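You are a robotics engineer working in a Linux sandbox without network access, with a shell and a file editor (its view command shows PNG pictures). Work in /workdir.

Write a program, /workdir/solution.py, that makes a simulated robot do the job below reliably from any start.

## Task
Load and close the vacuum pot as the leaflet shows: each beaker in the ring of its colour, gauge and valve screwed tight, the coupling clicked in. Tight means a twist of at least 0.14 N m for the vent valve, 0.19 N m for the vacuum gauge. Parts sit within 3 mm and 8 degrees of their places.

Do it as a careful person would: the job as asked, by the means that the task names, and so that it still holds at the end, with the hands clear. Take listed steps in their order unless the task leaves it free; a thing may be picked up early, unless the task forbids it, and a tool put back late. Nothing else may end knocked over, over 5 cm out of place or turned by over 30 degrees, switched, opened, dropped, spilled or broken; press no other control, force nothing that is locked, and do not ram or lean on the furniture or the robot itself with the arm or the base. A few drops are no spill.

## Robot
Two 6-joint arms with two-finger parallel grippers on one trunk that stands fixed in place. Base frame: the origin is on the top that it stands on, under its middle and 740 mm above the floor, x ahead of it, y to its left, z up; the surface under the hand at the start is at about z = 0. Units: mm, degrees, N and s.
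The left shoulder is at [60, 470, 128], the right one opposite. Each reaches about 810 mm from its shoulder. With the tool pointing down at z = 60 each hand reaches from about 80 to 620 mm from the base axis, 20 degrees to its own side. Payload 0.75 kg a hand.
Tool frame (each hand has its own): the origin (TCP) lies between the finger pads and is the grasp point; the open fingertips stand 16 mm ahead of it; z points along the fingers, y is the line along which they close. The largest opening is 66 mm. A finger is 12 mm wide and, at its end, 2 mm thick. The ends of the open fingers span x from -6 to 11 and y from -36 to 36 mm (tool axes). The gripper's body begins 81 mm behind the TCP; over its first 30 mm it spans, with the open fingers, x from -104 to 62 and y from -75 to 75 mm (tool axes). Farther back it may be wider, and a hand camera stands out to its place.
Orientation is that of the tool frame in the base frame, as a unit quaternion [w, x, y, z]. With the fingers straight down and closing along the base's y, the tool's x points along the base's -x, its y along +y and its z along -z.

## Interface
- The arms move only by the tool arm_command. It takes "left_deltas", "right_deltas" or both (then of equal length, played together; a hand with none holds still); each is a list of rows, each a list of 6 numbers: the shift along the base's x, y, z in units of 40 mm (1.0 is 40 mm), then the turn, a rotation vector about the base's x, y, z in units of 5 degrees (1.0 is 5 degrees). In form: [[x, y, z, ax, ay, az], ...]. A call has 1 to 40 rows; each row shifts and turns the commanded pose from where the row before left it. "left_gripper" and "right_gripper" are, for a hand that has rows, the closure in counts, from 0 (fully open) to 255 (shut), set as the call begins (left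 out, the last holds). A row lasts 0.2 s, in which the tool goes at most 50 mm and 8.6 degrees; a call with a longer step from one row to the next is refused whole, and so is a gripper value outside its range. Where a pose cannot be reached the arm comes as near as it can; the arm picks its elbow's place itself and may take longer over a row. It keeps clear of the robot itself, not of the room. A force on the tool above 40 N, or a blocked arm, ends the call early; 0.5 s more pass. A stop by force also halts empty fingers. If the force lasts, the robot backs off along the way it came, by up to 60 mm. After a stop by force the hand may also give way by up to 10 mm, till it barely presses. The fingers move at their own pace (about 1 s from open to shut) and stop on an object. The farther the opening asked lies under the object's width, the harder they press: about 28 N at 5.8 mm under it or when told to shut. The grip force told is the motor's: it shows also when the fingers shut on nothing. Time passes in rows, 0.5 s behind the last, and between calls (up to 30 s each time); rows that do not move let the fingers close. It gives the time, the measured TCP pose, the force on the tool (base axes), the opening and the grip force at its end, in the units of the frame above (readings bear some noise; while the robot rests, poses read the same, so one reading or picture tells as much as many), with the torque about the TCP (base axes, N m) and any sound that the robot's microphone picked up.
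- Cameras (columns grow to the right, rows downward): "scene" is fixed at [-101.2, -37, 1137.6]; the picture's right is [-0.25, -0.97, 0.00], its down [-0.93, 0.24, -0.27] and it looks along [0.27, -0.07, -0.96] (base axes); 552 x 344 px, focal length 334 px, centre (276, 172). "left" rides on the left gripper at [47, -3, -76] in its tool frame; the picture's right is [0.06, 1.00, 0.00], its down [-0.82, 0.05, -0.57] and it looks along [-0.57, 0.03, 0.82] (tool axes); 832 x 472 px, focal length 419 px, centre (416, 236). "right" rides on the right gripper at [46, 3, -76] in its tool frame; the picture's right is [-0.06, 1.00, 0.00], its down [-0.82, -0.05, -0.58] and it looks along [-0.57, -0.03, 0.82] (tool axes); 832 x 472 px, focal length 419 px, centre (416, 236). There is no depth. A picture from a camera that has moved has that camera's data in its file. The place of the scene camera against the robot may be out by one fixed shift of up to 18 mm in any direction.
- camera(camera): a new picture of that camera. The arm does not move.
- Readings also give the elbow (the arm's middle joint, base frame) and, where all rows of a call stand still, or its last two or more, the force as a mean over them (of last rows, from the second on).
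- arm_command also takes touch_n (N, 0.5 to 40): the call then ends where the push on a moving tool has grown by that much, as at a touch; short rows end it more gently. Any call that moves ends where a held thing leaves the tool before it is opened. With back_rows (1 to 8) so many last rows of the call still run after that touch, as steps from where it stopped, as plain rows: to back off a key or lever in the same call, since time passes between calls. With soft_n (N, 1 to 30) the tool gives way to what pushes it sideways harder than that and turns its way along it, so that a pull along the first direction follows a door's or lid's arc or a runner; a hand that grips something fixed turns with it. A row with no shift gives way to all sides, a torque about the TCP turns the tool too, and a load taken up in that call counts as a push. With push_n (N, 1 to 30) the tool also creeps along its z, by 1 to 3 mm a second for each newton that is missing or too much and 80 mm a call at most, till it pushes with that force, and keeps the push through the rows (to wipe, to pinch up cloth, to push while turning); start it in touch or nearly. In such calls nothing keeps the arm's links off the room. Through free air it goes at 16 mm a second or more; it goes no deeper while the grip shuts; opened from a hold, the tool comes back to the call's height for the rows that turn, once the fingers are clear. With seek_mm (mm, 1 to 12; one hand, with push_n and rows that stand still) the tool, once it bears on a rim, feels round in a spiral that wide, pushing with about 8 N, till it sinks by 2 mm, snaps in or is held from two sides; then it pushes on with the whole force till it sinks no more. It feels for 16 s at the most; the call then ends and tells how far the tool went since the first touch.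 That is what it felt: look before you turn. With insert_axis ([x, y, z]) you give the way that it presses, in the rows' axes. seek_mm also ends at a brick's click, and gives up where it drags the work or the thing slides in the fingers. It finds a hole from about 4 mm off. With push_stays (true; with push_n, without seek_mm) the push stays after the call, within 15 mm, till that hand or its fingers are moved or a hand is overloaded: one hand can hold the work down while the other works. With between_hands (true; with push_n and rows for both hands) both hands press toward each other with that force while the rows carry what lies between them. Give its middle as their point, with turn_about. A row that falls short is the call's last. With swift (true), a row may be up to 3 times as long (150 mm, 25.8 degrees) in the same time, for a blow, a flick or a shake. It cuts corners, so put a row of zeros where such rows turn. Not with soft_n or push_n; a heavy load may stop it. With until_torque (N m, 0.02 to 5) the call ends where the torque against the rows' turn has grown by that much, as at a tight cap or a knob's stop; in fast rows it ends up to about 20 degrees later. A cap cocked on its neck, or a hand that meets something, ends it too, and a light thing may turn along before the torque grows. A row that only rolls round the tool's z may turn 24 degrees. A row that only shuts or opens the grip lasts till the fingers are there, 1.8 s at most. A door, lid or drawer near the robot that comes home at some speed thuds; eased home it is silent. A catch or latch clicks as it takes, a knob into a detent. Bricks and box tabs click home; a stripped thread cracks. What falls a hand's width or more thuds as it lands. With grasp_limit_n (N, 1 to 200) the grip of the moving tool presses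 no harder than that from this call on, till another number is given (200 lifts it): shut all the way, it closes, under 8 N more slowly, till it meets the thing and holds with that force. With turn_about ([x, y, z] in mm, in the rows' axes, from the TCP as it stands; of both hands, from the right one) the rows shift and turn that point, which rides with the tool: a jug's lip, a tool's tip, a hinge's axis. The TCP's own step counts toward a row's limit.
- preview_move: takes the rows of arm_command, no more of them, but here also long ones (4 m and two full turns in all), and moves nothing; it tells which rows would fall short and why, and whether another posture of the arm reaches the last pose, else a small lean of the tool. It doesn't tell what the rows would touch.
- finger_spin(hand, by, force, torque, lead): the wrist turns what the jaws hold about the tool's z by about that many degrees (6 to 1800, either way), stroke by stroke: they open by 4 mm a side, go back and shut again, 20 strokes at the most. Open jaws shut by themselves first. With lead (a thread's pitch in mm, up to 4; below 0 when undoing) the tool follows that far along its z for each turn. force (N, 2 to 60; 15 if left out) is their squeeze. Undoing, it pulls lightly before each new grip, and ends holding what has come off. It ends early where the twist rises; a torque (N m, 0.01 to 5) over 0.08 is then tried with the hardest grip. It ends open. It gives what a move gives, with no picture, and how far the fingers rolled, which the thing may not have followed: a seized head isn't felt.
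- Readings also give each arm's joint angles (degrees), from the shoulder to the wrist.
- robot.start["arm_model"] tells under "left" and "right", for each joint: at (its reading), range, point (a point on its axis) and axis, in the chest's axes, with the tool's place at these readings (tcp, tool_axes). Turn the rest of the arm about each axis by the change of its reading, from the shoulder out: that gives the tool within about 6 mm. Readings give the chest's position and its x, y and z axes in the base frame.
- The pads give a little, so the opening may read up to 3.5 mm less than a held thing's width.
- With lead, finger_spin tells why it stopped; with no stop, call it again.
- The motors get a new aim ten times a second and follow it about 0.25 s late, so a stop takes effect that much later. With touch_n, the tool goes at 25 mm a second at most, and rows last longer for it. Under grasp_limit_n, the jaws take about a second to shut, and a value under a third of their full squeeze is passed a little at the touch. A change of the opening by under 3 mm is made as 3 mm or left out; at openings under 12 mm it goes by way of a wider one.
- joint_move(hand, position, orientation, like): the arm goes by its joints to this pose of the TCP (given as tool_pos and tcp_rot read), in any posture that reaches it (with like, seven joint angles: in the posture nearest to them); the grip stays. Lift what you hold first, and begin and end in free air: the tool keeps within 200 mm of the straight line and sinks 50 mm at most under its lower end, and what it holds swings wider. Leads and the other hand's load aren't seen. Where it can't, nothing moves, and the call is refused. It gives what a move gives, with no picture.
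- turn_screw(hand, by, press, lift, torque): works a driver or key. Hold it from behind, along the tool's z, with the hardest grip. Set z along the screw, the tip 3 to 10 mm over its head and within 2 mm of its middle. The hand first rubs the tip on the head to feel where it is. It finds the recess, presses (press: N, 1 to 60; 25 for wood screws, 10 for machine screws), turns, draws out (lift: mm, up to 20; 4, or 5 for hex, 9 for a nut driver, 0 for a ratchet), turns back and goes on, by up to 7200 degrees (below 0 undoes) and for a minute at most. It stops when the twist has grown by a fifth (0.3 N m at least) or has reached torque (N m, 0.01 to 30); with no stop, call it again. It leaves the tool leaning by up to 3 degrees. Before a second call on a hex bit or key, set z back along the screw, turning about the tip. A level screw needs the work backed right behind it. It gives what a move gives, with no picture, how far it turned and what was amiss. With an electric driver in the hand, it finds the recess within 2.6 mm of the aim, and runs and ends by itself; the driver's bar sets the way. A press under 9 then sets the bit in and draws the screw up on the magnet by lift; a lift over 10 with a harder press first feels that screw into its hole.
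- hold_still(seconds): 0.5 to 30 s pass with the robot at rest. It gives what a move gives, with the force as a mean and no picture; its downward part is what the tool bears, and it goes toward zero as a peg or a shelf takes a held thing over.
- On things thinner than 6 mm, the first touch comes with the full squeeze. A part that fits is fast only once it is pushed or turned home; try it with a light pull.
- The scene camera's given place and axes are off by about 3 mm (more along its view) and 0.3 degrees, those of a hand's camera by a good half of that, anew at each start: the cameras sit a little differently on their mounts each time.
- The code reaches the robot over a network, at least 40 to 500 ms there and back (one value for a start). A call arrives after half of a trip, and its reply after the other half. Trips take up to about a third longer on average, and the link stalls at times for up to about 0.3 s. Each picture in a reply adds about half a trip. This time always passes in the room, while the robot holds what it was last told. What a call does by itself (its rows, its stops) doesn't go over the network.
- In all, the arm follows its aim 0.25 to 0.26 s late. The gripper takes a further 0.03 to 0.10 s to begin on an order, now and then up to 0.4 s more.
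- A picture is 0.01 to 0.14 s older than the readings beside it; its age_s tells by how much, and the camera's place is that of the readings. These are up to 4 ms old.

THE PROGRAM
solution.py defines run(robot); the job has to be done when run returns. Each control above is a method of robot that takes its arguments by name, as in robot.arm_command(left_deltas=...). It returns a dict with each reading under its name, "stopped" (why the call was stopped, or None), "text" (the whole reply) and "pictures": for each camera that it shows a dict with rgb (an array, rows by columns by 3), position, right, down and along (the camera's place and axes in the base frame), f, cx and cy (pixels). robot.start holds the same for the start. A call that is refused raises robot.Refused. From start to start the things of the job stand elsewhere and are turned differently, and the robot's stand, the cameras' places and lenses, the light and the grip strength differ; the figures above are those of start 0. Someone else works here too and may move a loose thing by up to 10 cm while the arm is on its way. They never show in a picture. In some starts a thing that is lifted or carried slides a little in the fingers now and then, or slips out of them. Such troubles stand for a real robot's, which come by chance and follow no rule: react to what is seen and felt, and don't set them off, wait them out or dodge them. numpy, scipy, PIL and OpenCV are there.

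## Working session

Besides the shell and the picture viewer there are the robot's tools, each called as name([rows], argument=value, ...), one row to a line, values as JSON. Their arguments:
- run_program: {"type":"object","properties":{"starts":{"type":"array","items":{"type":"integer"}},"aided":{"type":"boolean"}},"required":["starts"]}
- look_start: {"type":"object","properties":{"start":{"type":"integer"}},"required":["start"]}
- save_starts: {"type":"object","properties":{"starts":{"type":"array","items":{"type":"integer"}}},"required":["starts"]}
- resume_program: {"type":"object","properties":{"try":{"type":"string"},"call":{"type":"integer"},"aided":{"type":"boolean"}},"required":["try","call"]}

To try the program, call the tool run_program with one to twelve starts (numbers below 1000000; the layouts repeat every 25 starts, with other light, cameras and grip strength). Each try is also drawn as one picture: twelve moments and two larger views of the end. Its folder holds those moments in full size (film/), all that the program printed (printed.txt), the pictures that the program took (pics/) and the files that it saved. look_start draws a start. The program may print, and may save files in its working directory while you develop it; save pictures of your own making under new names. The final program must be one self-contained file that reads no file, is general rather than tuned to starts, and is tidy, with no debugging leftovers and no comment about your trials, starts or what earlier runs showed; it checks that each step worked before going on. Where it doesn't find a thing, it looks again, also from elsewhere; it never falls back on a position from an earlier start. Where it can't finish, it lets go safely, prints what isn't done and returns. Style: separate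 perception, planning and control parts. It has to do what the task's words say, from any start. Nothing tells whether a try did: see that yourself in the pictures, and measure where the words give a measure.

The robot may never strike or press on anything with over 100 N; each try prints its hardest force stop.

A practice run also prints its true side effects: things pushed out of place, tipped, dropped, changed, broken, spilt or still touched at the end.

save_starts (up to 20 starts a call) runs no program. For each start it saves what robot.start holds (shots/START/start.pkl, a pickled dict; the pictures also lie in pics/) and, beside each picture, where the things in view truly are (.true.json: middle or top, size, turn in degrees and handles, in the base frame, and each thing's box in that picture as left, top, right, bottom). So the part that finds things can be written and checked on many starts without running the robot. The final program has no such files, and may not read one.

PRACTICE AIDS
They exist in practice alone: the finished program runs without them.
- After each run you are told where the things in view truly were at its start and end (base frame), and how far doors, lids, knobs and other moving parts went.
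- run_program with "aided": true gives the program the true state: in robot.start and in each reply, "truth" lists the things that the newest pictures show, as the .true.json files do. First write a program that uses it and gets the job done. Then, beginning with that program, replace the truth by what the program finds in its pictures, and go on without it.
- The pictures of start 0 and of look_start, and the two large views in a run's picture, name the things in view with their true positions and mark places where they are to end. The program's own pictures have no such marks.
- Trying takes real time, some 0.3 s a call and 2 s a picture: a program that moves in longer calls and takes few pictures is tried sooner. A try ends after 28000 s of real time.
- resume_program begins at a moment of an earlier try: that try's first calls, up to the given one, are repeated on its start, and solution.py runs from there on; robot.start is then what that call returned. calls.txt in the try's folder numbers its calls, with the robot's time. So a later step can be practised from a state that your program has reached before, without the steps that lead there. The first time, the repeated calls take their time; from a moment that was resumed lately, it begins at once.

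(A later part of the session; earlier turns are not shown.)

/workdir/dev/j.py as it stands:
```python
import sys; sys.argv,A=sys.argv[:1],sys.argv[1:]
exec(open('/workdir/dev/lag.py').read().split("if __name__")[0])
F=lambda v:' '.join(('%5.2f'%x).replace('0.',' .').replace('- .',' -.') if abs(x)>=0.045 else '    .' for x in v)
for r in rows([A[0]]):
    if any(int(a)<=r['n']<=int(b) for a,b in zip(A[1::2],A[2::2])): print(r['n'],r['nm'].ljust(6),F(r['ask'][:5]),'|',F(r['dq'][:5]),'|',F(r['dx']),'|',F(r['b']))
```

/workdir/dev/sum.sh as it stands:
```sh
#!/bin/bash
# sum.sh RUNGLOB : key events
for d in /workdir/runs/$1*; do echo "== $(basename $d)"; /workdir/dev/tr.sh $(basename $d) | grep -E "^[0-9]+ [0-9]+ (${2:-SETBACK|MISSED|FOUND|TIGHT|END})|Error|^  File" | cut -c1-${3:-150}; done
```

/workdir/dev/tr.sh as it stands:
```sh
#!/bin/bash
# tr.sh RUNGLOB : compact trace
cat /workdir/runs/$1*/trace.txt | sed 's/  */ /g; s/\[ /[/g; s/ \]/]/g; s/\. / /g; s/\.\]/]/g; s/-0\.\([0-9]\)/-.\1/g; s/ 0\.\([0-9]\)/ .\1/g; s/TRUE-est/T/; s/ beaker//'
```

run_program(starts=[119,120,122,123,124,125], aided=true)

```text
start 119: the program ran to its end; ended at 2170 s after 2334 calls; force stops 0; side effects: none; picture: runs/048_start119/film.png
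truly, at the start (base frame, mm): vacuum pot middle [190.0, -31.0, 37.0], turned -92.0 degrees; beaker carrier middle [68.0, 184.0, 37.0], turned -91.0 degrees; red resin beaker middle [236.0, -311.0, 34.0], turned -90.0 degrees; red resin beaker middle [236.0, -239.0, 34.0], turned -90.0 degrees; grey resin beaker middle [164.0, -239.0, 34.0], turned -90.0 degrees; white resin beaker middle [164.0, -311.0, 34.0], turned -90.0 degrees; sealing ring middle [200.0, -275.0, 14.0], turned -90.0 degrees; acrylic lid middle [207.0, 301.0, 30.0], turned -91.0 degrees; vacuum gauge middle [35.0, -265.0, 36.0], turned -90.0 degrees; vent valve middle [35.0, -190.0, 36.0], turned -90.0 degrees; hose coupling middle [35.0, -340.0, 37.0], turned -90.0 degrees; beaker board middle [150.0, -275.0, 13.0], turned -90.0 degrees; vacuum pot leaflet middle [429.0, -40.0, 133.0], turned -92.0 degrees; vacuum lid board middle [147.0, 251.0, 4.0], turned -91.0 degrees
truly, at the end (base frame, mm): vacuum pot middle [190.0, -32.0, 37.0], turned -92.0 degrees; beaker carrier middle [190.0, -32.0, 37.0], turned -92.0 degrees; red resin beaker middle [221.0, -2.0, 38.0], turned -89.0 degrees; red resin beaker middle [158.0, -61.0, 38.0], turned -100.0 degrees; grey resin beaker middle [220.0, -63.0, 38.0], turned -24.0 degrees; white resin beaker middle [160.0, 0.0, 38.0], turned -14.0 degrees; sealing ring middle [190.0, -31.0, 75.0], turned -84.0 degrees; acrylic lid middle [190.0, -33.0, 90.0], turned -93.0 degrees; vacuum gauge middle [190.0, -33.0, 123.0], turned -21.0 degrees; vent valve middle [192.0, 27.0, 123.0], turned -12.0 degrees; hose coupling middle [187.0, -92.0, 124.0], turned -102.0 degrees; beaker board middle [150.0, -276.0, 13.0], turned -90.0 degrees; vacuum lid board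 middle [147.0, 251.0, 4.0], turned -91.0 degrees; vacuum pot leaflet middle [429.0, -40.0, 133.0], turned -92.0 degrees
Setback: the sealing ring does not enter its place.
Setback: the sealing ring does not enter its place.
Setback: the sealing ring does not enter its place.
Setback: the hose coupling does not enter its place.
Setback: the hose coupling is not where it was.
Setback: the hose coupling is not where it was.
Setback: the hose coupling does not enter its place.
The vacuum pot is loaded and closed.

start 120: the program ran to its end; ended at 1476 s after 1069 calls; force stops 0; side effects: none; picture: runs/048_start120/film.png
truly, at the start (base frame, mm): vacuum pot middle [216.0, -26.0, 37.0], turned -86.0 degrees; beaker carrier middle [80.0, 175.0, 37.0], turned -87.0 degrees; red resin beaker middle [236.0, -311.0, 34.0], turned -90.0 degrees; red resin beaker middle [236.0, -239.0, 34.0], turned -90.0 degrees; grey resin beaker middle [164.0, -239.0, 34.0], turned -90.0 degrees; white resin beaker middle [164.0, -311.0, 34.0], turned -90.0 degrees; sealing ring middle [200.0, -275.0, 14.0], turned -90.0 degrees; acrylic lid middle [212.0, 300.0, 30.0], turned -87.0 degrees; vacuum gauge middle [35.0, -265.0, 36.0], turned -90.0 degrees; vent valve middle [35.0, -190.0, 36.0], turned -90.0 degrees; hose coupling middle [35.0, -340.0, 37.0], turned -90.0 degrees; beaker board middle [150.0, -275.0, 13.0], turned -90.0 degrees; vacuum lid board middle [155.0, 247.0, 4.0], turned -87.0 degrees
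truly, at the end (base frame, mm): vacuum pot middle [215.0, -26.0, 37.0], turned -86.0 degrees; beaker carrier middle [215.0, -25.0, 37.0], turned -86.0 degrees; red resin beaker middle [243.0, 8.0, 38.0], turned -81.0 degrees; red resin beaker middle [187.0, -56.0, 38.0], turned -92.0 degrees; grey resin beaker middle [249.0, -53.0, 38.0], turned -20.0 degrees; white resin beaker middle [183.0, 4.0, 38.0], turned -5.0 degrees; sealing ring middle [216.0, -26.0, 75.0], turned -85.0 degrees; acrylic lid middle [215.0, -27.0, 90.0], turned -86.0 degrees; vacuum gauge middle [215.0, -27.0, 123.0], turned 4.0 degrees; vent valve middle [210.0, 33.0, 123.0], turned 9.0 degrees; hose coupling middle [219.0, -86.0, 125.0], turned -100.0 degrees; beaker board middle [149.0, -276.0, 13.0], turned -90.0 degrees; vacuum lid board middle [155.0, 247.0, 4.0], turned -87.0 degrees; vacuum pot leaflet middle [440.0, -20.0, 133.0], turned -90.0 degrees
The vacuum pot is loaded and closed.

start 122: the program ran to its end; ended at 2231 s after 2357 calls; force stops 0; side effects: none; picture: runs/048_start122/film.png
truly, at the start (base frame, mm): vacuum pot middle [188.0, -18.0, 37.0], turned -92.0 degrees; beaker carrier middle [76.0, 188.0, 37.0], turned -90.0 degrees; red resin beaker middle [236.0, -311.0, 34.0], turned -90.0 degrees; red resin beaker middle [236.0, -239.0, 34.0], turned -90.0 degrees; grey resin beaker middle [164.0, -239.0, 34.0], turned -90.0 degrees; white resin beaker middle [164.0, -311.0, 34.0], turned -90.0 degrees; sealing ring middle [200.0, -275.0, 14.0], turned -90.0 degrees; acrylic lid middle [215.0, 304.0, 30.0], turned -90.0 degrees; vacuum gauge middle [35.0, -265.0, 36.0], turned -90.0 degrees; vent valve middle [35.0, -190.0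, 36.0], turned -90.0 degrees; beaker board middle [150.0, -275.0, 13.0], turned -90.0 degrees; vacuum lid board middle [155.0, 255.0, 4.0], turned -90.0 degrees; vacuum pot leaflet middle [436.0, 67.0, 133.0], turned -91.0 degrees
truly, at the end (base frame, mm): vacuum pot middle [188.0, -18.0, 37.0], turned -92.0 degrees; beaker carrier middle [75.0, 185.0, 37.0], turned -86.0 degrees; red resin beaker middle [236.0, -311.0, 34.0], turned -90.0 degrees; red resin beaker middle [236.0, -239.0, 34.0], turned -90.0 degrees; grey resin beaker middle [164.0, -239.0, 34.0], turned -90.0 degrees; white resin beaker middle [164.0, -311.0, 34.0], turned -90.0 degrees; sealing ring middle [200.0, -275.0, 14.0], turned -90.0 degrees; acrylic lid middle [215.0, 304.0, 30.0], turned -90.0 degrees; vacuum gauge middle [35.0, -265.0, 36.0], turned -90.0 degrees; vent valve middle [35.0, -190.0, 36.0], turned -90.0 degrees; vacuum lid board middle [155.0, 255.0, 4.0], turned -90.0 degrees; beaker board middle [150.0, -275.0, 13.0], turned -90.0 degrees; vacuum pot leaflet middle [436.0, 67.0, 133.0], turned -91.0 degrees
Setback: the carrier does not enter its place.
Setback: the carrier does not enter its place.
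Setback: the carrier does not enter its place.
Setback: the carrier does not enter its place.
Setback: the carrier does not enter its place.
Setback: the carrier does not enter its place.
Setback: the carrier does not enter its place.
Setback: the carrier does not enter its place.
Giving up: the carrier could not be fitted. Not done: carrier, red beaker, white beaker, grey beaker, red beaker, sealing ring, lid, vacuum gauge, vent valve, hose coupling

start 123: the program ran to its end; ended at 1280 s after 984 calls; force stops 0; side effects: none; picture: runs/048_start123/film.png
truly, at the start (base frame, mm): vacuum pot middle [201.0, -20.0, 37.0], turned -84.0 degrees; beaker carrier middle [72.0, 187.0, 37.0], turned -90.0 degrees; red resin beaker middle [236.0, -311.0, 34.0], turned -90.0 degrees; red resin beaker middle [236.0, -239.0, 34.0], turned -90.0 degrees; grey resin beaker middle [164.0, -239.0, 34.0], turned -90.0 degrees; white resin beaker middle [164.0, -311.0, 34.0], turned -90.0 degrees; sealing ring middle [200.0, -275.0, 14.0], turned -90.0 degrees; acrylic lid middle [210.0, 305.0, 30.0], turned -90.0 degrees; vacuum gauge middle [35.0, -265.0, 36.0], turned -90.0 degrees; vent valve middle [35.0, -190.0, 36.0], turned -90.0 degrees; hose coupling middle [35.0, -340.0, 37.0], turned -90.0 degrees; beaker board middle [150.0, -275.0, 13.0], turned -90.0 degrees; vacuum lid board middle [150.0, 255.0, 4.0], turned -90.0 degrees
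truly, at the end (base frame, mm): vacuum pot middle [201.0, -21.0, 37.0], turned -84.0 degrees; beaker carrier middle [202.0, -21.0, 37.0], turned -84.0 degrees; red resin beaker middle [175.0, -54.0, 38.0], turned -79.0 degrees; red resin beaker middle [229.0, 13.0, 38.0], turned -90.0 degrees; grey resin beaker middle [236.0, -48.0, 38.0], turned -14.0 degrees; white resin beaker middle [169.0, 6.0, 38.0], turned -3.0 degrees; sealing ring middle [200.0, -21.0, 75.0], turned -85.0 degrees; acrylic lid middle [201.0, -22.0, 90.0], turned -84.0 degrees; vacuum gauge middle [130.0, -272.0, 29.0], turned -90.0 degrees; vent valve middle [35.0, -190.0, 36.0], turned -90.0 degrees; hose coupling middle [35.0, -340.0, 37.0], turned -90.0 degrees; beaker board middle [150.0, -275.0, 13.0], turned -90.0 degrees; vacuum lid board middle [150.0, 255.0, 4.0], turned -90.0 degrees; vacuum pot leaflet middle [432.0, 32.0, 133.0], turned -87.0 degrees
Setback: the right arm was stopped: stopped in row 7 (right hand): the held thing left the tool; the commanded pose is now the measured one.
Setback: the vacuum gauge is nowhere to be seen.
Setback: the vacuum gauge is nowhere to be seen.
Setback: the vacuum gauge is nowhere to be seen.
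Setback: the vacuum gauge is nowhere to be seen.
Setback: the vacuum gauge is nowhere to be seen.
Setback: the vacuum gauge is nowhere to be seen.
Setback: the vacuum gauge is nowhere to be seen.
Giving up: the vacuum gauge could not be fitted. Not done: vacuum gauge, vent valve, hose coupling

start 124: the program ran to its end; ended at 2056 s after 1496 calls; force stops 0; side effects: none; picture: runs/048_start124/film.png
truly, at the start (base frame, mm): vacuum pot middle [221.0, -25.0, 37.0], turned -96.0 degrees; beaker carrier middle [72.0, 187.0, 37.0], turned -90.0 degrees; red resin beaker middle [236.0, -311.0, 34.0], turned -90.0 degrees; red resin beaker middle [236.0, -239.0, 34.0], turned -90.0 degrees; grey resin beaker middle [164.0, -239.0, 34.0], turned -90.0 degrees; white resin beaker middle [164.0, -311.0, 34.0], turned -90.0 degrees; sealing ring middle [200.0, -275.0, 14.0], turned -90.0 degrees; acrylic lid middle [210.0, 305.0, 30.0], turned -90.0 degrees; vacuum gauge middle [35.0, -265.0, 36.0], turned -90.0 degrees; vent valve middle [35.0, -190.0, 36.0], turned -90.0 degrees; hose coupling middle [35.0, -340.0, 37.0], turned -90.0 degrees; vacuum lid board middle [150.0, 255.0, 4.0], turned -90.0 degrees; beaker board middle [150.0, -275.0, 13.0], turned -90.0 degrees
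truly, at the end (base frame, mm): vacuum pot middle [221.0, -25.0, 37.0], turned -96.0 degrees; beaker carrier middle [223.0, -25.0, 37.0], turned -97.0 degrees; red resin beaker middle [189.0, -53.0, 38.0], turned -92.0 degrees; red resin beaker middle [256.0, 2.0, 38.0], turned -104.0 degrees; grey resin beaker middle [250.0, -58.0, 38.0], turned -28.0 degrees; white resin beaker middle [196.0, 8.0, 38.0], turned -17.0 degrees; sealing ring middle [221.0, -24.0, 75.0], turned -86.0 degrees; acrylic lid middle [220.0, -25.0, 90.0], turned -96.0 degrees; vacuum gauge middle [220.0, -25.0, 123.0], turned -24.0 degrees; vent valve middle [226.0, 34.0, 123.0], turned -26.0 degrees; hose coupling middle [214.0, -85.0, 124.0], turned -102.0 degrees; beaker board middle [150.0, -276.0, 13.0], turned -90.0 degrees; vacuum lid board middle [150.0, 255.0, 4.0], turned -90.0 degrees; vacuum pot leaflet middle [440.0, -20.0, 133.0], turned -90.0 degrees
Setback: the red beaker is caught above its seat.
The vacuum pot is loaded and closed.

start 125: the program ran to its end; ended at 1451 s after 1110 calls; force stops 0; side effects: none; picture: runs/048_start125/film.png
truly, at the start (base frame, mm): vacuum pot middle [191.0, -17.0, 37.0], turned -93.0 degrees; beaker carrier middle [80.0, 186.0, 37.0], turned -91.0 degrees; red resin beaker middle [236.0, -311.0, 34.0], turned -90.0 degrees; red resin beaker middle [236.0, -239.0, 34.0], turned -90.0 degrees; grey resin beaker middle [164.0, -239.0, 34.0], turned -90.0 degrees; white resin beaker middle [164.0, -311.0, 34.0], turned -90.0 degrees; sealing ring middle [200.0, -275.0, 14.0], turned -90.0 degrees; acrylic lid middle [220.0, 302.0, 30.0], turned -91.0 degrees; vacuum gauge middle [35.0, -265.0, 36.0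], turned -90.0 degrees; vent valve middle [35.0, -190.0, 36.0], turned -90.0 degrees; hose coupling middle [35.0, -340.0, 37.0], turned -90.0 degrees; vacuum lid board middle [159.0, 253.0, 4.0], turned -91.0 degrees; beaker board middle [150.0, -275.0, 13.0], turned -90.0 degrees
truly, at the end (base frame, mm): vacuum pot middle [191.0, -17.0, 37.0], turned -93.0 degrees; beaker carrier middle [192.0, -18.0, 37.0], turned -92.0 degrees; red resin beaker middle [161.0, -46.0, 38.0], turned -87.0 degrees; red resin beaker middle [223.0, 11.0, 38.0], turned -38.0 degrees; grey resin beaker middle [222.0, -50.0, 38.0], turned -21.0 degrees; white resin beaker middle [162.0, 13.0, 38.0], turned -13.0 degrees; sealing ring middle [191.0, -18.0, 75.0], turned -85.0 degrees; acrylic lid middle [191.0, -19.0, 90.0], turned -92.0 degrees; vacuum gauge middle [191.0, -19.0, 123.0], turned -17.0 degrees; vent valve middle [193.0, 41.0, 123.0], turned -16.0 degrees; hose coupling middle [36.0, -342.0, 37.0], turned -90.0 degrees; vacuum lid board middle [159.0, 253.0, 4.0], turned -91.0 degrees; beaker board middle [150.0, -276.0, 13.0], turned -90.0 degrees; vacuum pot leaflet middle [445.0, -35.0, 133.0], turned -93.0 degrees
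Setback: the red beaker is not where it was.
Setback: the right arm was stopped: stopped in row 5 (right hand): the held thing left the tool; the commanded pose is now the measured one.
Setback: the right arm was stopped: out of reach.
Setback: the right arm was stopped: out of reach.
Setback: the right arm was stopped: out of reach.
Setback: the right arm was stopped: out of reach.
Setback: the right arm was stopped: out of reach.
Setback: the right arm was stopped: out of reach.
Setback: the right arm was stopped: out of reach.
Setback: the right arm was stopped: out of reach.
Giving up: the hose coupling could not be fitted. Not done: hose coupling
```

```bash
cd /workdir; dev/sum.sh 048 "END|TIGHT|FOUND" 130; for r in 119 120 122 123 124 125; do echo $r $(dev/tr.sh 048_start$r | grep -E "MISSED|ENTERED" | awk '{print substr($3,1,1) substr($4 $5,1,7)}' | sed 's/\[.*//' | uniq -c | awk '{printf "%s:%s ",$2,$1}'); done
```

```text
== 048_start119
1518 1419 TIGHT vacuum gauge 1462 1.47 8 9 9 9 7 1 7 12 13 11 12 10 11 10 13 15 23 30 35 33 34 39 34 40
1637 1558 TIGHT vent valve 1466 1.54 6 5 3 3 2 3 9 3 5 9 8 8 5 10 5 6 2 9 20 19 18 25 21 28
2334 2170 END real 2534 cpu 110
== 048_start120
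819 1127 TIGHT vacuum gauge 1440 1.68 4 10 7 6 6 7 7 10 8 14 18 20 23 26 28 28 31 35 41
986 1360 TIGHT vent valve 1450 1.54 5 6 1 5 8 3 6 10 4 7 5 5 7 11 17 17 18 18 25 28
1069 1476 END real 1555 cpu 63
== 048_start122
2357 2231 END real 2350 cpu 89
== 048_start123
984 1280 END real 1284 cpu 109
== 048_start124
1182 1611 TIGHT vacuum gauge 1460 1.68 8 4 8 7 5 7 5 8 1 5 4 8 9 8 14 18 17 25 26 28 30 31 37 41
1414 1936 TIGHT vent valve 1464 1.54 5 5 7 5 7 10 10 5 8 3 8 5 10 7 12 15 6 14 21 19 22 18 27 26
1496 2056 END real 2091 cpu 71
== 048_start125
175 271 FOUND red [218.8 -257 8.8] T [-6.8 -0 -.8] y0 t0 z8
275 402 FOUND white [173.1 -313 7.9] T [-8.1 1 .1] y0 t0 z8
770 1038 TIGHT vacuum gauge 1458 1.61 9 6 8 10 11 7 8 10 12 11 14 9 9 7 18 19 24 26 28 32 33 38 41
963 1291 TIGHT vent valve 1472 1.57 8 5 4 7 8 4 9 8 4 1 4 1 9 4 5 4 6 10 14 19 27 23 23 25 28 28
1108 1451 END real 1397 cpu 62
119 Ecarrier:1 Ered:1 Ewhite:1 Egrey:1 Ered:1 Msealing:24 Esealing:1 Elid:1 Evacuumg:1 Eventval:1 Mhosecou:22 Ehosecou:1
120 Mcarrier:1 Ecarrier:1 Ered:1 Ewhite:1 Egrey:1 Ered:1 Esealing:1 Elid:1 Mvacuumg:1 Evacuumg:1 Mventval:2 Eventval:1 Ehosecou:1
122 Mcarrier:64
123 Ecarrier:1 Ered:1 Ewhite:1 Egrey:1 Ered:1 Msealing:1 Esealing:1 Mlid:3 Elid:1
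124 Ecarrier:1 Ered:1 Ewhite:1 Egrey:1 Ered:1 Mred:1 Ered:1 Msealing:2 Esealing:1 Mlid:6 Elid:1 Mvacuumg:1 Evacuumg:1 Mventval:3 Eventval:1 Ehosecou:1
125 Ecarrier:1 Ered:1 Ewhite:1 Egrey:1 Ered:1 Esealing:1 Elid:1 Mvacuumg:1 Evacuumg:1 Mventval:2 Eventval:1
```

View /workdir/runs/048_start123/film.png

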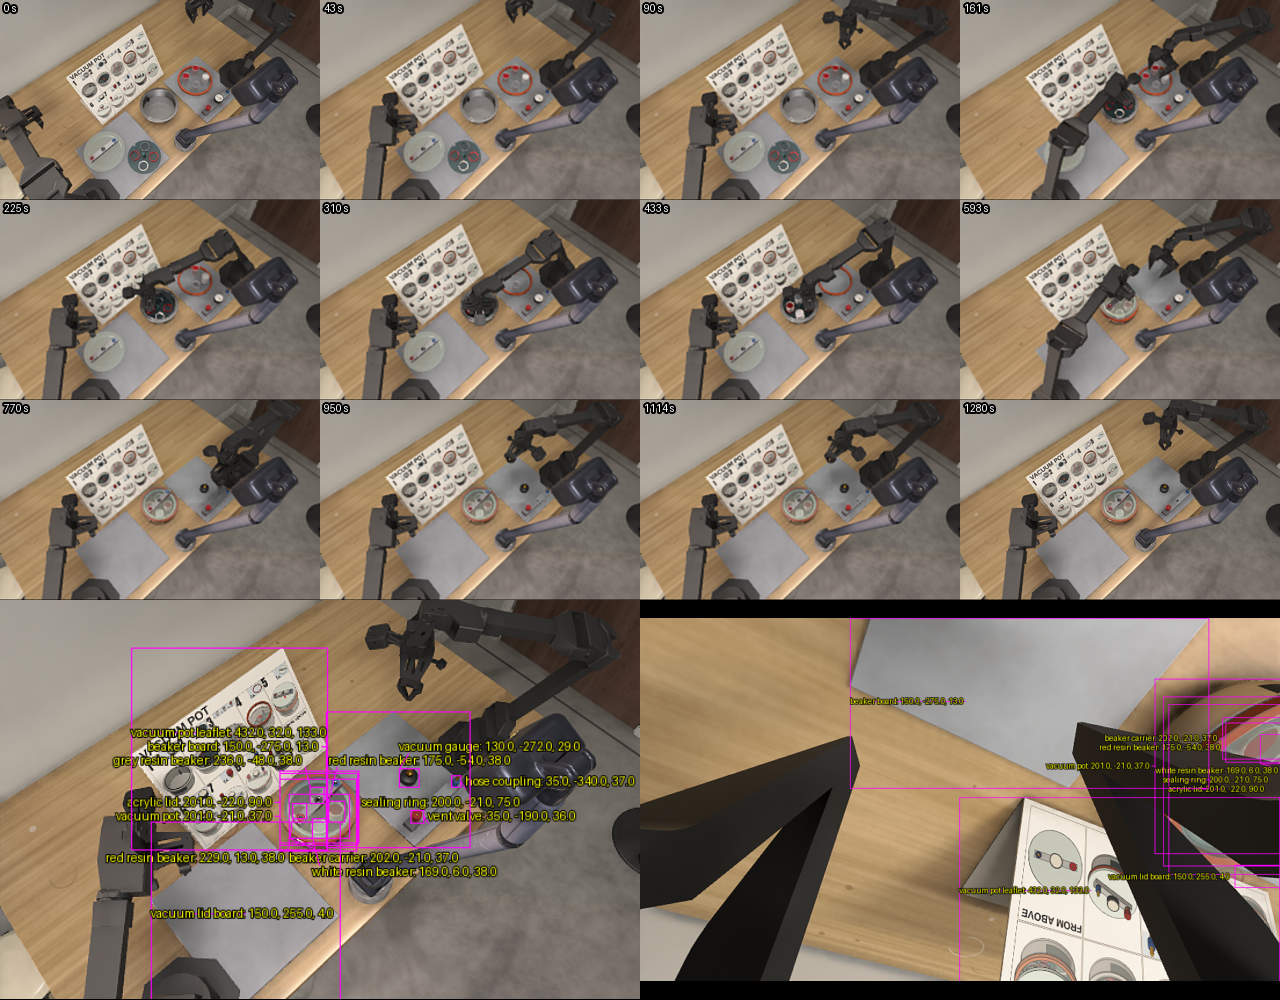

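```bash
cd /workdir && dev/tr.sh 048_start123 | grep -B12 -A4 "left the tool" | cut -c1-170 | head -24; echo; dev/tr.sh 048_start125 | grep -B10 -A14 "left the tool" | cut -c1-200 | head -40
```

```text
699 717 move r [39 -266.7 97.4] h96 f[-1 2 7] tw-.02 w65.6 e [-.2 .3 .3]
701 718 obs vacuum gauge r #701 sup .93 n174 s2 [39.2 -266.9 15.1] tilt .0 T [-4.2 1.9 -.1] y0 t0 z15
702 719 grip [66] r [38.8 -266.6 97.4] h96 f[1 1 -1] tw-.01 w65.6
702 719 settle r [38.8 -266.6 97.4] h96 f[1 1 -1] tw-.01 w65.6 e [-.3 .3 .3 -.2 .1 -.1]
703 721 move r [39.8 -266.7 52.6] h96 f[-2 1 6] tw-.04 w65.6 e [0.6 .1 .5]
705 722 obs vacuum gauge r #705 sup .93 n174 s0 [39.1 -266.8 15.1] tilt .0 T [-4.1 1.8 -.1] y0 t0 z15
705 722 settle r [39.8 -267 52] h96 f[1 -3 -2] tw-.01 w65.6 e [0.7 -.1 -0 -.3 .1 -.2]
706 724 grip [0 200] r [39.7 -266.7 52.3] h96 f[0 -2 0] tw0.00 w44.5
707 726 move r [39.5 -266.9 81.1] h96 f[0 0 -10] tw-.06 w44.5 e [-.2 -.2 -1.3]
707 726 CHECKPOINT 707 enter vacuum gauge
707 726 ENTER vacuum gauge real 846 
707 726 LINE_UP vacuum gauge real 846 ((10.0, 7.0), array([0., 0., 0]))
708 728 reply arm_command ['stopped in row 7 (right hand): the held thing left the tool; the commanded pose is now the measured one'] stopped in row 7 (right hand): the h
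708 728 SETBACK the right arm was stopped: stopped in row 7 (right hand): the held thing left the tool; the commanded pose is now the measured one
709 729 RECOVER vacuum gauge real 848 
711 731 grip [57] r [39 -267.2 172.5] h96 f[1 0 -3] tw0.03 w57.3
711 731 FIND vacuum gauge
712 732 grip [66] r [39.1 -267.2 172.5] h96 f[-0 0 -1] tw-.01 w65.9

251 367 grip [54] r [170.3 -311.5 99] h54 f[4 6 1] tw0.04 w54.0
253 369 settle r [172.8 -311.4 99.3] h54 f[-2 -0 -2] tw-.05 w54.0 e [0.2 -.1 -1.7 .2 -.2 -.6]
254 371 move r [170.9 -313 55.2] h55 f[-1 -0 6] tw0.02 w54.0 e [-1.7 -1.7 -.8]
256 372 obs white r #256 sup .83 n223 s1 [172.4 -311.2 8] tilt .0 T [-8.4 .2 -0] y0 t0 z8
257 374 settle r [172.6 -311.6 55.1] h55 f[6 6 -2] tw-.03 w54.0 e [0.2 -.4 -.9 .6 -.3 .4]
258 376 grip [0 15] r [173.1 -311.9 55.1] h55 f[3 2 -0] tw0.00 w37.0
259 378 move r [172.2 -312.7 85.4] h55 f[-1 -0 -8] tw-.02 w36.7 e [-.9 -.8 .3]
259 378 CHECKPOINT 259 enter white
259 378 ENTER white real 374 
259 378 LINE_UP white real 374 ((72.0,), array([0., 0., 0]))
260 380 reply arm_command ['stopped in row 5 (right hand): the held thing left the tool; the commanded pose is now the measured one'] stopped in row 5 (right hand): the held thing left the tool; the c
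260 380 SETBACK the right arm was stopped: stopped in row 5 (right hand): the held thing left the tool; the commanded pose is now the measured one
261 381 RECOVER white real 376 
263 384 grip [48] r [172.7 -312.4 143.9] h55 f[-0 -4 -0] tw0.02 w48.2
265 386 back_off [12] r [171.9 -313.2 154.6] h55 f[4 4 -1] tw0.04 w48.2
265 386 FIND white
266 388 grip [66] r [171.7 -312.9 154.7] h55 f[-3 -2 -4] tw-.04 w66.1
267 390 move r [106.7 -293.5 242.3] h60 f[-1 -8 -7] tw-.04 w66.1 e [-.4 .9 1.8]
270 396 move r [204.9 -337.4 178.2] h135 f[5 6 5] tw-.02 w66.1 e [2 -2 -.4]
273 401 move r [224.6 -250.8 215.2] h-170 f[-4 -7 -5] tw-.03 w66.1 e [1.1 .6 -.9]
275 402 obs white r #269 sup .70 n224 s0 [172.9 -312.9 8.6] tilt .0 T [-7.9 .9 -.6] y0 t0 z8
275 402 obs white r #272 sup .86 n225 s2 [173.1 -313 7.8] tilt .0 T [-8.1 1 .2] y0 t0 z8
275 402 obs white r #275 sup .81 n226 s0 [173.1 -313 7.9] tilt .0 T [-8.1 1 .1] y0 t0 z8
275 402 FOUND white [173.1 -313 7.9] T [-8.1 1 .1] y0 t0 z8
275 402 PICK white real 393 
277 406 grip [66] r [225 -250.5 215.3] h-170 f[2 0 1] tw0.02 w66.1
```

```bash
cd /workdir && dev/tr.sh 048_start122 | grep -E "found (pot|carr)"; dev/tr.sh 048_start122 | awk '$1>=78 && $1<=175' | cut -c1-140 | grep -v "H l" | head -50
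```

```text
56 96 found pot [181.3 -18.4 -.1] -1.8
56 96 found carrier [69.5 187.2 7.9] 179.5
78 147 move l [69.8 186.2 84.2] h85 f[1 -2 -11] tw0.03 w14.9 e [-.2 -1.2 -.6]
78 147 CHECKPOINT 78 enter carrier
78 147 ENTER carrier real 172 
78 147 LINE_UP carrier real 172 ((80.0,), array([0., 0., 0]))
79 149 move l [70 185.7 142.2] h85 f[0 -1 -10] tw0.00 w14.9 e [0.2 -.5 -.6]
81 161 move l [181 -16.6 144.7] h-96 f[-6 19 -6] tw0.05 w14.9 e [0.1 1.5 1.9]
85 163 obs carrier H r #85 sup .79 n674 s4 [180.5 -16 100] tilt .2 T [6.5 .9 .5] y180 t0 z100
85 163 obs pot l #83 NONE [181.3 -18.5 -.1] tilt .0 T [6.7 .4 .1] y-0 t0 z0
85 163 obs pot r #85 sup .81 n308 s10 [181.8 -18.2 -.1] tilt .0 T [6.2 .2 .1] y-0 t0 z0
86 165 move l [182.7 -17.6 136.9] h-96 f[1 -3 5] tw0.01 w14.9 e [1.1 1.3 1.9]
89 166 obs carrier H r #89 sup .80 n674 s7 [182.3 -16 92.1] tilt .4 T [6.8 .2 -.1] y180 t0 z92
89 166 obs pot l #88 NONE [181.8 -18.1 -.1] tilt .0 T [6.2 .1 .1] y-0 t0 z0
89 166 obs pot r #89 sup .72 n292 s9 [181.8 -17.7 -.1] tilt .0 T [6.2 -.3 .1] y-0 t0 z0
94 172 settle l [182.1 -18.8 135.1] h-96 f[-0 1 -0] tw0.00 w14.9 e [0.4 -0 .2 .5 .1 0]
97 173 obs carrier H r #97 sup .81 n674 s4 [180.9 -16.7 88.3] tilt .7 T [7 0 -.3] y180 t1 z88
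97 173 obs pot l #96 NONE [181.8 -17.7 -.1] tilt .0 T [6.2 -.3 .1] y-0 t0 z0
97 173 obs pot r #97 sup .70 n288 s4 [181.6 -17.6 -.1] tilt .0 T [6.4 -.4 .1] y-0 t0 z0
101 178 settle l [181.3 -18.7 135.8] h-96 f[-2 13 -6] tw0.03 w14.9 e [-.4 0 .8 .5 .3 .1]
104 179 obs carrier H r #104 sup .82 n674 s6 [180.6 -17.4 89.2] tilt .5 T [6.3 .7 -.2] y180 t0 z89
104 179 obs pot l #103 NONE [181.6 -17.6 -.1] tilt .0 T [6.4 -.4 .1] y-0 t0 z0
104 179 obs pot r #104 sup .72 n289 s2 [181.6 -17.6 -.1] tilt .0 T [6.4 -.4 .1] y-0 t0 z0
111 188 settle l [181.6 -18.3 136.8] h-96 f[1 -2 -1] tw0.00 w14.9 e [-.1 .5 1.8 .6 .2 .1]
114 189 obs carrier H r #114 sup .82 n674 s2 [180.9 -16.8 89.8] tilt .6 T [7 .1 -.3] y180 t1 z90
114 189 obs pot l #113 NONE [181.6 -17.6 -.1] tilt .0 T [6.4 -.4 .1] y-0 t0 z0
114 189 obs pot r #114 sup .71 n290 s4 [181.9 -17.5 -.1] tilt .0 T [6.1 -.5 .1] y-0 t0 z0
124 200 settle l [181.6 -18.3 135.2] h-96 f[0 -0 -1] tw0.02 w14.9 e [-.3 .4 .1 .5 .1 .1]
127 202 obs carrier H r #127 sup .82 n674 s3 [180.9 -16.7 88.5] tilt .5 T [7 -.1 -.5] y180 t0 z88
127 202 obs pot l #126 NONE [181.9 -17.5 -.1] tilt .0 T [6.1 -.5 .1] y-0 t0 z0
127 202 obs pot r #127 sup .72 n290 s2 [181.9 -17.5 -.1] tilt .0 T [6.1 -.5 .1] y-0 t0 z0
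132 208 settle l [182 -19 135.1] h-96 f[1 -2 -2] tw0.01 w14.9 e [0.1 -.5 .1 .2 -0 .1]
135 209 obs carrier H r #135 sup .81 n674 s4 [181 -16.5 88.3] tilt .5 T [6.9 -.2 .2] y180 t0 z88
135 209 obs pot l #134 NONE [181.9 -17.5 -.1] tilt .0 T [6.1 -.5 .1] y-0 t0 z0
135 209 obs pot r #135 sup .69 n290 s2 [181.9 -17.4 -.1] tilt .0 T [6.1 -.6 .1] y-0 t0 z0
144 220 settle l [181.9 -18 136.1] h-96 f[-0 -0 -1] tw0.04 w14.9 e [0.1 .6 1 .4 0 .1]
144 220 LINE_UP carrier real 264 ((37.3, 7.0), array([0., 0., 0]))
145 222 move l [181 -17.3 99.7] h-96 f[1 -5 5] tw0.00 w14.9 e [-.9 1.3 .3]
148 222 obs carrier H r #148 sup .89 n605 s0 [180.5 -16.8 52.5] tilt .6 T [6.6 .5 -.5] y180 t1 z52
148 222 obs pot l #147 sup .95 n116 s7 [181.3 -18 -.1] tilt .0 T [6.7 0 .1] y-0 t0 z0
148 222 obs pot r #148 sup .82 n344 s7 [181.6 -18 -.1] tilt .0 T [6.4 .1 .1] y-0 t0 z0
149 224 settle l [181.7 -19.4 99.3] h-96 f[1 -6 -0] tw-.01 w14.9 e [0.2 -.5 -.1 -.5 -.1 .2]
152 225 obs carrier H r #152 sup .89 n604 s0 [181.6 -19.4 52.7] tilt 1.3 T [6.6 -.2 -1.7] y180 t1 z51
152 225 obs pot l #151 sup .95 n115 s4 [181.4 -18.2 -.1] tilt .0 T [6.6 .2 .1] y-0 t0 z0
152 225 obs pot r #152 sup .81 n344 s5 [181.6 -18.1 -.1] tilt .0 T [6.4 .2 .1] y-0 t0 z0
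157 231 sink [3.1 3] l [181.5 -18.9 97.9] h-96 f[-1 2 2] tw0.05 w14.9
157 231 settle l [181.5 -18.9 97.9] h-96 f[-1 2 2] tw0.05 w14.9 e [0 -0 0 -.5 -.2 .2]
163 236 sink [10.4 3] l [181.5 -18.2 93.9] h-96 f[-1 3 1] tw0.00 w14.9
163 236 MISSED carrier [0.1 .2 38.7] .7 .2 ins -1.4 grip [0.8 -.1 1] .2
167 240 back_off [5.6] l [182.2 -17.5 100.7] h-96 f[3 -9 -4] tw0.01 w14.9
167 240 LINE_UP carrier real 289 ((37.3, 7.0), array([0 , 0 , -.7]))
170 241 obs carrier H r #170 sup .88 n607 s4 [181.9 -17.4 54.1] tilt 1.3 T [6.4 -.2 -1.6] y180 t1 z52
```

```bash
cd /workdir && for r in 119 123 124; do dev/tr.sh 048_start$r | grep -B1 -E "(MISSED|ENTERED) (seal|lid)" | grep -v "^--" | sed 's/sealing //; s/sup .* \[\(.*\)\] tilt/[\1] tilt/' | cut -c1-110 | awk -v r=$r 'r!=119 || NR<=8 || NR>48'; echo; done
```

```text
526 573 sink [7 3] r [276 -21 95.4] h90 f[1 3 4] tw0.04 w9.0
526 573 MISSED ring [0.5 .3 4.9] .7 .0 ins .1 grip [6.1 86.5 1.1] .8
558 598 sink [5.4 3] r [274.8 -22.6 93.8] h90 f[-5 -10 3] tw-.01 w9.0
558 598 MISSED ring [-.6 -.6 4.1] .3 .0 ins .9 grip [5.8 86.6 1] .8
585 618 sink [9.3 3] r [274.3 -19.3 94.1] h91 f[-1 -4 5] tw0.04 w9.0
585 618 MISSED ring [-1 1 4.1] .3 .0 ins .9 grip [5.9 86.5 .9] 1.3
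619 646 sink [9.4 3] r [276 -22.4 94.3] h90 f[-2 -5 4] tw0.06 w9.0
619 646 MISSED ring [0.6 -1.1 4.3] .2 .0 ins .7 grip [6 86.5 1] 1.4
1251 1141 obs ring H l #1251 [189 -26.8 70.1] tilt .9 T [0.9 -4.3 -1.6] y0 t1 z68
1251 1141 ENTERED ring [0.2 1.6 .8] .9 .0 ins 4.2 grip [6.8 86.4 -.4] 1.6
1373 1251 obs lid H r #1373 [189.4 -27.9 69.6] tilt .8 T [0.7 -2.8 -2.1] y-0 t1 z68
1373 1251 ENTERED lid [-.5 -1.1 1.4] .7 -.2 ins 4.6 grip [-0 .2 -.1] .1

462 514 sink [8 3] r [293.6 -16.5 95.9] h90 f[-1 -0 4] tw-.02 w9.0
462 514 MISSED ring [1.1 .1 4.9] .5 -.0 ins .1 grip [5.7 86.8 .9] .4
497 539 obs ring H l #497 [204.6 -21.5 70.9] tilt .3 T [-4.6 1.5 -.9] y0 t0 z70
497 539 ENTERED ring [-1.1 .3 1.9] .3 -.0 ins 3.1 grip [5.9 86.8 1.2] .7
581 618 obs lid H r #581 [205.6 -20 71.9] tilt .6 T [-3.8 2.2 -1.4] y-0 t1 z70
581 618 MISSED lid [-.3 1.4 3.9] .6 -.3 ins 2.1 grip [-.4 .7 -.5] .4
608 638 obs lid H r #608 [206.6 -23.3 72.4] tilt .8 T [-3.9 2.2 -1.9] y-1 t1 z71
608 638 MISSED lid [0.6 -2.2 4.4] .7 -.2 ins 1.6 grip [-.3 .7 -.6] .3
642 665 obs lid H r #642 [206.5 -19.9 72.5] tilt .5 T [-3.7 2.1 -2] y0 t1 z71
642 665 MISSED lid [0.6 1.1 4.5] .5 .1 ins 1.5 grip [-.4 .7 -.7] .3
676 692 obs lid H r #676 [204.8 -23.3 68.8] tilt .4 T [-3.9 1.4 -.3] y0 t0 z68
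676 692 ENTERED lid [-1.3 -2.1 .8] .3 .0 ins 5.2 grip [-.5 .7 -.6] .5

683 967 obs ring H l #683 [218.8 -22.3 70.9] tilt .9 T [2.3 -3.8 -1.9] y0 t1 z69
683 967 MISSED ring [0.1 .1 2] .9 .0 ins 3.0 grip [7 86.3 1.5] .4
711 1002 sink [8.1 3] r [305.9 -16.7 96] h90 f[-0 -2 4] tw0.01 w9.0
711 1002 MISSED ring [0.5 -1.2 5.2] .1 .0 ins -.2 grip [6.9 86.4 1.8] .6
744 1038 obs ring H l #744 [218.8 -21 68.8] tilt .1 T [2.2 -4 .2] y0 t0 z69
744 1038 ENTERED ring [-.3 1 -.1] .1 .0 ins 5.1 grip [7.2 86.3 1.8] .8
830 1153 obs lid H r #830 [218.6 -19.7 71.3] tilt .4 T [2.3 -3.1 -1.3] y-0 t1 z70
830 1153 MISSED lid [0.2 -.1 3.4] .4 -.1 ins 2.6 grip [-0 .6 -.3] .3
864 1192 obs lid H r #864 [218.5 -18.1 72.7] tilt .6 T [2.4 -3.6 -1.2] y-0 t1 z71
864 1192 MISSED lid [-.6 1.3 4.8] .6 -.1 ins 1.2 grip [0.1 .6 -.3] .2
888 1221 sink [6 3] l [218.4 -20.9 117] h-96 f[-5 13 -7] tw0.02 w22.0
888 1221 MISSED lid [-.2 -1.3 5.4] .4 .1 ins .6 grip [0 .6 -.3] .2
918 1255 sink [6.7 3] l [221 -19.2 117.5] h-96 f[-2 0 1] tw0.00 w22.0
918 1255 MISSED lid [2 .3 5.8] .4 -.2 ins .2 grip [-.1 .7 -.2] .2
944 1284 obs lid H r #944 [218.3 -19.8 71.7] tilt .3 T [1.7 -3.1 -.2] y-0 t0 z71
944 1284 MISSED lid [-1.5 .2 3.9] .2 -.3 ins 2.1 grip [-0 .8 -.1] .2
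973 1318 sink [8.4 3] l [220 -17.2 117.8] h-96 f[-4 10 -3] tw0.04 w22.0
973 1318 MISSED lid [1 2.5 6] .5 -.1 ins -.0 grip [-0 .8 -.1] .2
1005 1353 obs lid H r #1005 [219.9 -22.6 69.2] tilt .7 T [2 -3.2 -1.7] y-0 t1 z68
1005 1353 ENTERED lid [0.4 -2.3 1.4] .6 -.0 ins 4.6 grip [-0 .8 -.1] .5
```

```bash
cd /workdir && dev/tr.sh 048_start119 | awk '$1>=505 && $1<=585' | grep -v "obs pot\|H r" | sed 's/sealing //' | cut -c1-125; python dev/j.py 048_start119 515 526 548 558 | cut -c1-100
```

```text
505 556 obs ring H l #505 sup .89 n442 s1 [189 -28.3 80.7] tilt 1.1 T [1 -3.5 -1.7] y0 t1 z79
506 558 settle r [275.6 -22.2 102.7] h90 f[-3 -6 -3] tw0.02 w9.0 e [0.1 -.6 .7 .3 0 .1]
509 559 obs ring H l #509 sup .89 n442 s1 [189.3 -28.1 81.2] tilt 1.1 T [0.8 -3.7 -2.7] y0 t1 z79
511 561 settle r [275.9 -20.9 103] h90 f[-0 -1 2] tw0.02 w9.0 e [0.5 .4 .8 .7 -.1 .1]
514 562 obs ring H l #514 sup .88 n442 s2 [190 -26.2 81.2] tilt 1.6 T [1.1 -3.5 -3.7] y0 t2 z78
520 568 sink [3 3] r [276 -21.4 97.5] h90 f[-7 -12 -3] tw0.01 w9.0
520 568 settle r [276 -21.4 97.5] h90 f[-7 -12 -3] tw0.01 w9.0 e [0.5 -.2 .2 .6 -.1 .1]
526 573 sink [7 3] r [276 -21 95.4] h90 f[1 3 4] tw0.04 w9.0
526 573 MISSED ring [0.5 .3 4.9] .7 .0 ins .1 grip [6.1 86.5 1.1] .8
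530 576 back_off [7.1] r [275.8 -21.7 102.7] h90 f[3 7 -6] tw-.03 w9.0
530 576 LINE_UP ring real 590 ((5.0, 7.0), array([-1.1, -1 , 0]))
533 577 obs ring H l #533 sup .89 n442 s2 [189.5 -27.5 81.1] tilt 1.0 T [0.5 -4.3 -2.1] y0 t1 z79
536 581 settle r [275 -21.6 103.5] h90 f[1 2 3] tw0.02 w9.0 e [0.5 .3 1.8 .1 .2 .1]
539 582 obs ring H l #539 sup .91 n442 s0 [188.8 -27.3 82.1] tilt .9 T [1.3 -3.6 -2.1] y0 t1 z80
542 585 settle r [274.7 -22.6 100.7] h90 f[3 8 0] tw0.02 w9.0 e [0.3 -.2 -.9 -.1 .3 .1]
545 586 obs ring H l #545 sup .90 n443 s1 [188.1 -28.7 79.6] tilt .7 T [0.9 -4.3 -1.1] y0 t1 z78
551 592 sink [1.4 3] r [274.5 -23.4 95.1] h90 f[-8 -13 -2] tw-.01 w9.0
551 592 settle r [274.5 -23.4 95.1] h90 f[-8 -13 -2] tw-.01 w9.0 e [0.2 -.5 0 -.1 .3 .1]
558 598 sink [5.4 3] r [274.8 -22.6 93.8] h90 f[-5 -10 3] tw-.01 w9.0
558 598 MISSED ring [-.6 -.6 4.1] .3 .0 ins .9 grip [5.8 86.6 1] .8
560 599 back_off [7.9] r [275.7 -22.1 101.2] h90 f[10 18 -0] tw0.02 w9.0
560 599 LINE_UP ring real 618 ((5.0, 7.0), array([-1.6, 1 , 0]))
563 600 obs ring H l #563 sup .90 n442 s13 [189.3 -27.1 80.1] tilt 1.6 T [0.7 -3.7 -3.1] y0 t2 z77
567 605 settle r [273.9 -19.3 102.8] h91 f[-6 -14 -4] tw-.02 w9.0 e [-.1 -.1 .9 -.3 .1 .7]
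570 606 obs ring H l #570 sup .89 n443 s4 [187.8 -25.2 81.2] tilt .9 T [1.3 -3.7 -1.7] y0 t1 z80
575 610 sink [3 3] r [274.5 -17.9 101.3] h91 f[1 0 3] tw0.01 w9.0
576 611 settle r [273.8 -19.6 99.4] h91 f[-4 -9 -1] tw-.05 w9.0 e [-.1 -.6 -.8 -.4 .3 .7]
585 618 sink [9.3 3] r [274.3 -19.3 94.1] h91 f[-1 -4 5] tw0.04 w9.0
585 618 MISSED ring [-1 1 4.1] .3 .0 ins .9 grip [5.9 86.5 .9] 1.3
515 sink       .   .94     .     .     . |     .  -.06   .11     .  -.31 |   .30   .56     . |     .
516 sink       .  1.15  -.11     .   .32 |     .     .     .     .   .23 |  -.26  -.87  -.07 |     .
517 sink       .  1.31  -.13     .   .08 |     .     .     .     .     . |     .   .08  -.09 |     .
518 sink       .  1.44  -.12     .   .10 |     .   .07     .     .     . |   .09     .  -.44 |     .
519 sink       .  1.53  -.10     .   .07 |     .   .07     .     .  -.16 |   .06   .63  -.46 |     .
520 sink       .  1.61  -.08     .   .23 |     .   .49   .06     .   .26 |  -.54 -1.35 -4.52 |     .
521 sink       .   .94     .     .     . |     .   .06  -.07     .   .08 |     .     .  -.14 |     .
522 sink       .  1.03   .07     .  -.08 |     .     .     .     .     . |   .12   .05  -.07 |     .
523 sink       .  1.15   .11     .  -.11 |     .   .13     .     .     . |     .   .08 -1.14 |     .
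524 sink       .  1.17   .11     .  -.07 |     .     .     .     .  -.07 |   .09   .32  -.17 |     .
525 sink       .  1.28   .14     .     . |     .     .   .08     .  -.10 |     .     .  -.41 |     .
526 sink       .  1.44   .05     .   .11 |     .     .   .07     .     . |  -.14  -.10  -.21 |     .
548 sink       .  1.23     .     .     . |     .     .     .     .  -.10 |   .24   .36  -.12 |     .
549 sink       .  1.35     .     .   .13 |     .     .     .     .     . |     .     .  -.18 |     .
550 sink       .  1.49     .     .   .14 |     .     .     .     .  -.11 |     .   .28  -.08 |     .
551 sink       .  1.65     .     .   .25 |     .   .61     .     .   .30 |  -.40 -1.12 -5.01 |     .
552 sink       .   .94     .     .     . |     .     .     .     .   .09 |  -.12  -.23     . |     .
553 sink       .  1.08     .     .  -.09 |     .     .  -.06     .   .09 |     .  -.07   .05 |     .
554 sink       .  1.20   .08     .  -.19 |     .     .     .     .  -.16 |   .20   .43     . |     .
555 sink       .  1.36   .06     .     . |     .   .07     .     .  -.09 |   .09   .38  -.45 |     .
556 sink       .  1.45   .08     .   .07 |     .     .     .     .     . |   .09     .  -.09 |     .
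557 sink       .  1.59   .08     .   .08 |     .   .13  -.08     .     . |   .11   .31  -.67 |     .
558 sink       .  1.61   .16     .   .08 |     .   .05  -.06     .   .08 |     .  -.06  -.14 |     .
```

```bash
cd /workdir && dev/tr.sh 048_start124 | awk '$1>=810 && $1<=832' | grep -v "obs pot" | cut -c1-125; python dev/j.py 048_start124 815 830 850 864 880 888| cut -c1-100
```

```text
810 1131 obs lid H l #809 sup .80 n216 s1 [219.1 -21.7 79.9] tilt .8 T [2 -2.6 -1.4] y-0 t1 z78
810 1131 obs lid H r #810 sup .56 n541 s9 [219 -21.7 79.8] tilt .8 T [2.1 -2.6 -1.3] y-0 t1 z78
811 1134 settle l [217.7 -19.9 123.3] h-96 f[-1 4 -9] tw0.04 w22.0 e [-.2 .4 -1.3 .3 .1 -0]
814 1135 obs lid H l #813 sup .80 n215 s0 [218.6 -20 80] tilt .4 T [2.4 -3.2 -.5] y-0 t0 z79
814 1135 obs lid H r #814 sup .60 n541 s6 [218.6 -20 80] tilt .5 T [2.5 -3.1 -.5] y-0 t0 z79
818 1141 sink [2 3] l [217.6 -19.6 120.8] h-96 f[-4 9 -5] tw0.04 w22.0
818 1141 settle l [217.6 -19.6 120.8] h-96 f[-4 9 -5] tw0.04 w22.0 e [-.3 .2 -0 .2 0 -0]
827 1152 sink [8.2 3] l [217.9 -20 115.3] h-96 f[-3 4 -1] tw-.05 w22.0
830 1153 obs lid H l #829 sup .78 n215 s1 [218.7 -19.7 71.4] tilt .4 T [2.3 -3.1 -1.4] y-0 t1 z70
830 1153 obs lid H r #830 sup .58 n542 s2 [218.6 -19.7 71.3] tilt .4 T [2.3 -3.1 -1.3] y-0 t1 z70
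830 1153 MISSED lid [0.2 -.1 3.4] .4 -.1 ins 2.6 grip [-0 .6 -.3] .3
815 sink       .  1.03     .     .     . |     .     .     .  -.05     . |  -.14  -.27  -.14 |     .
816 sink       .  1.15     .   .05     . |     .     .     .     .  -.19 |   .19  -.53  -.30 |     .
817 sink       .  1.27     .     .   .23 |     .   .16     .     .   .23 |  -.17   .86 -1.49 |     .
818 sink       .  1.26     .   .06     . |     .   .10     .     .     . |  -.18     .  -.90 |     .
819 sink       .  1.03     .     .     . |     .     .     .     .     . |   .09     .  -.18 |     .
820 sink       .  1.16     .     .     . |     .     .     .     .     . |     .     .  -.18 |     .
821 sink       .  1.29     .     .     . |     .   .06     .     .     . |   .16   .06  -.57 |     .
822 sink       .  1.37     .     .     . |     .   .23     .     .     . |  -.14     . -2.10 |     .
823 sink       .  1.29     .     .     . |     .   .05     .     .     . |     .     .  -.35 |     .
824 sink       .  1.38     .     .     . |     .     .     .     .     . |  -.09     .  -.46 |     .
825 sink       .  1.49     .     .     . |     .   .07   .05     .  -.13 |   .08  -.24  -.92 |     .
826 sink       .  1.56  -.07     .   .13 |     .   .12  -.09     .     . |   .18  -.27  -.61 |     .
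827 sink       .  1.58     .     .   .12 |     .     .     .     .     . |     .     .  -.09 |     .
828 relax      .     .     .     .     . |     .     .     .     .  -.05 |   .18  -.25     . |     .
850 sink       .  1.59  -.21  -.14   .20 |     .   .33     .     .   .10 |     .   .31 -2.88 |     .
851 sink       .  1.40  -.20  -.13   .09 |     .     .  -.05     .     . |   .11  -.05  -.07 |     .
852 sink       .  1.51  -.15  -.13   .06 |     .     .   .06     .  -.09 |     .  -.10  -.46 |     .
853 nudge      .  1.50  -.21  -.41     . |     .   .19     .  -.26     . |   .63   .44 -1.82 |     .
854 sink       .  1.03     .     .     . |     .   .05  -.06     .   .10 |  -.06   .08  -.14 |     .
855 sink       .  1.12   .06     .  -.10 |     .     .     .     .   .05 |  -.11     .     . |     .
856 sink       .  1.25   .10     .  -.15 |     .     .     .     .  -.07 |     .  -.13  -.21 |     .
857 sink       .  1.39   .07     .  -.08 |     .   .16     .     .  -.10 |   .30  -.24 -1.41 |     .
858 sink       .  1.38   .07     .     . |     .   .09     .     .   .11 |  -.29   .32  -.81 |     .
859 sink       .  1.43   .08     .  -.10 |     .     .     .     .  -.10 |   .08  -.35  -.21 |     .
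860 sink       .  1.55   .08     .     . |     .     .     .     .     . |  -.14  -.11  -.18 |     .
861 sink       .  1.68   .08     .     . |     .     .     .   .06     . |     .  -.19  -.16 |     .
862 relax      .     .     .     .     . |     .     .  -.08   .12   .11 |  -.27     .   .19 |     .
880 sink       .  1.44  -.14     .   .30 |     .   .11     .     .   .15 |  -.18   .67 -1.19 |     .
881 sink       .  1.48  -.18     .   .14 |     .   .05     .     .   .05 |     .   .08  -.35 |     .
882 sink       .  1.57  -.16   .05   .09 |     .     .     .     .     . |  -.08     .  -.46 |     .
883 sink       .  1.69  -.19     .   .12 |     .   .44     .     .   .14 |  -.21   .68 -4.23 |     .
884 nudge      .  1.25  -.24     .  -.46 |     .   .05  -.07     .  -.21 |   .47  -.91  -.08 |     .
885 sink       .  1.03     .     .     . |     .     .   .08     .  -.20 |   .20  -.33  -.74 |     .
886 sink       .  1.14  -.08     .   .20 |     .     .     .     .  -.08 |   .09  -.20  -.30 |     .
887 sink       .  1.26  -.09     .   .28 |     .     .   .08   .13     . |  -.49   .13  -.15 |     .
888 sink       .  1.43  -.17  -.11   .29 |     .   .05     .     .   .28 |  -.26   .98  -.45 |     .
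```

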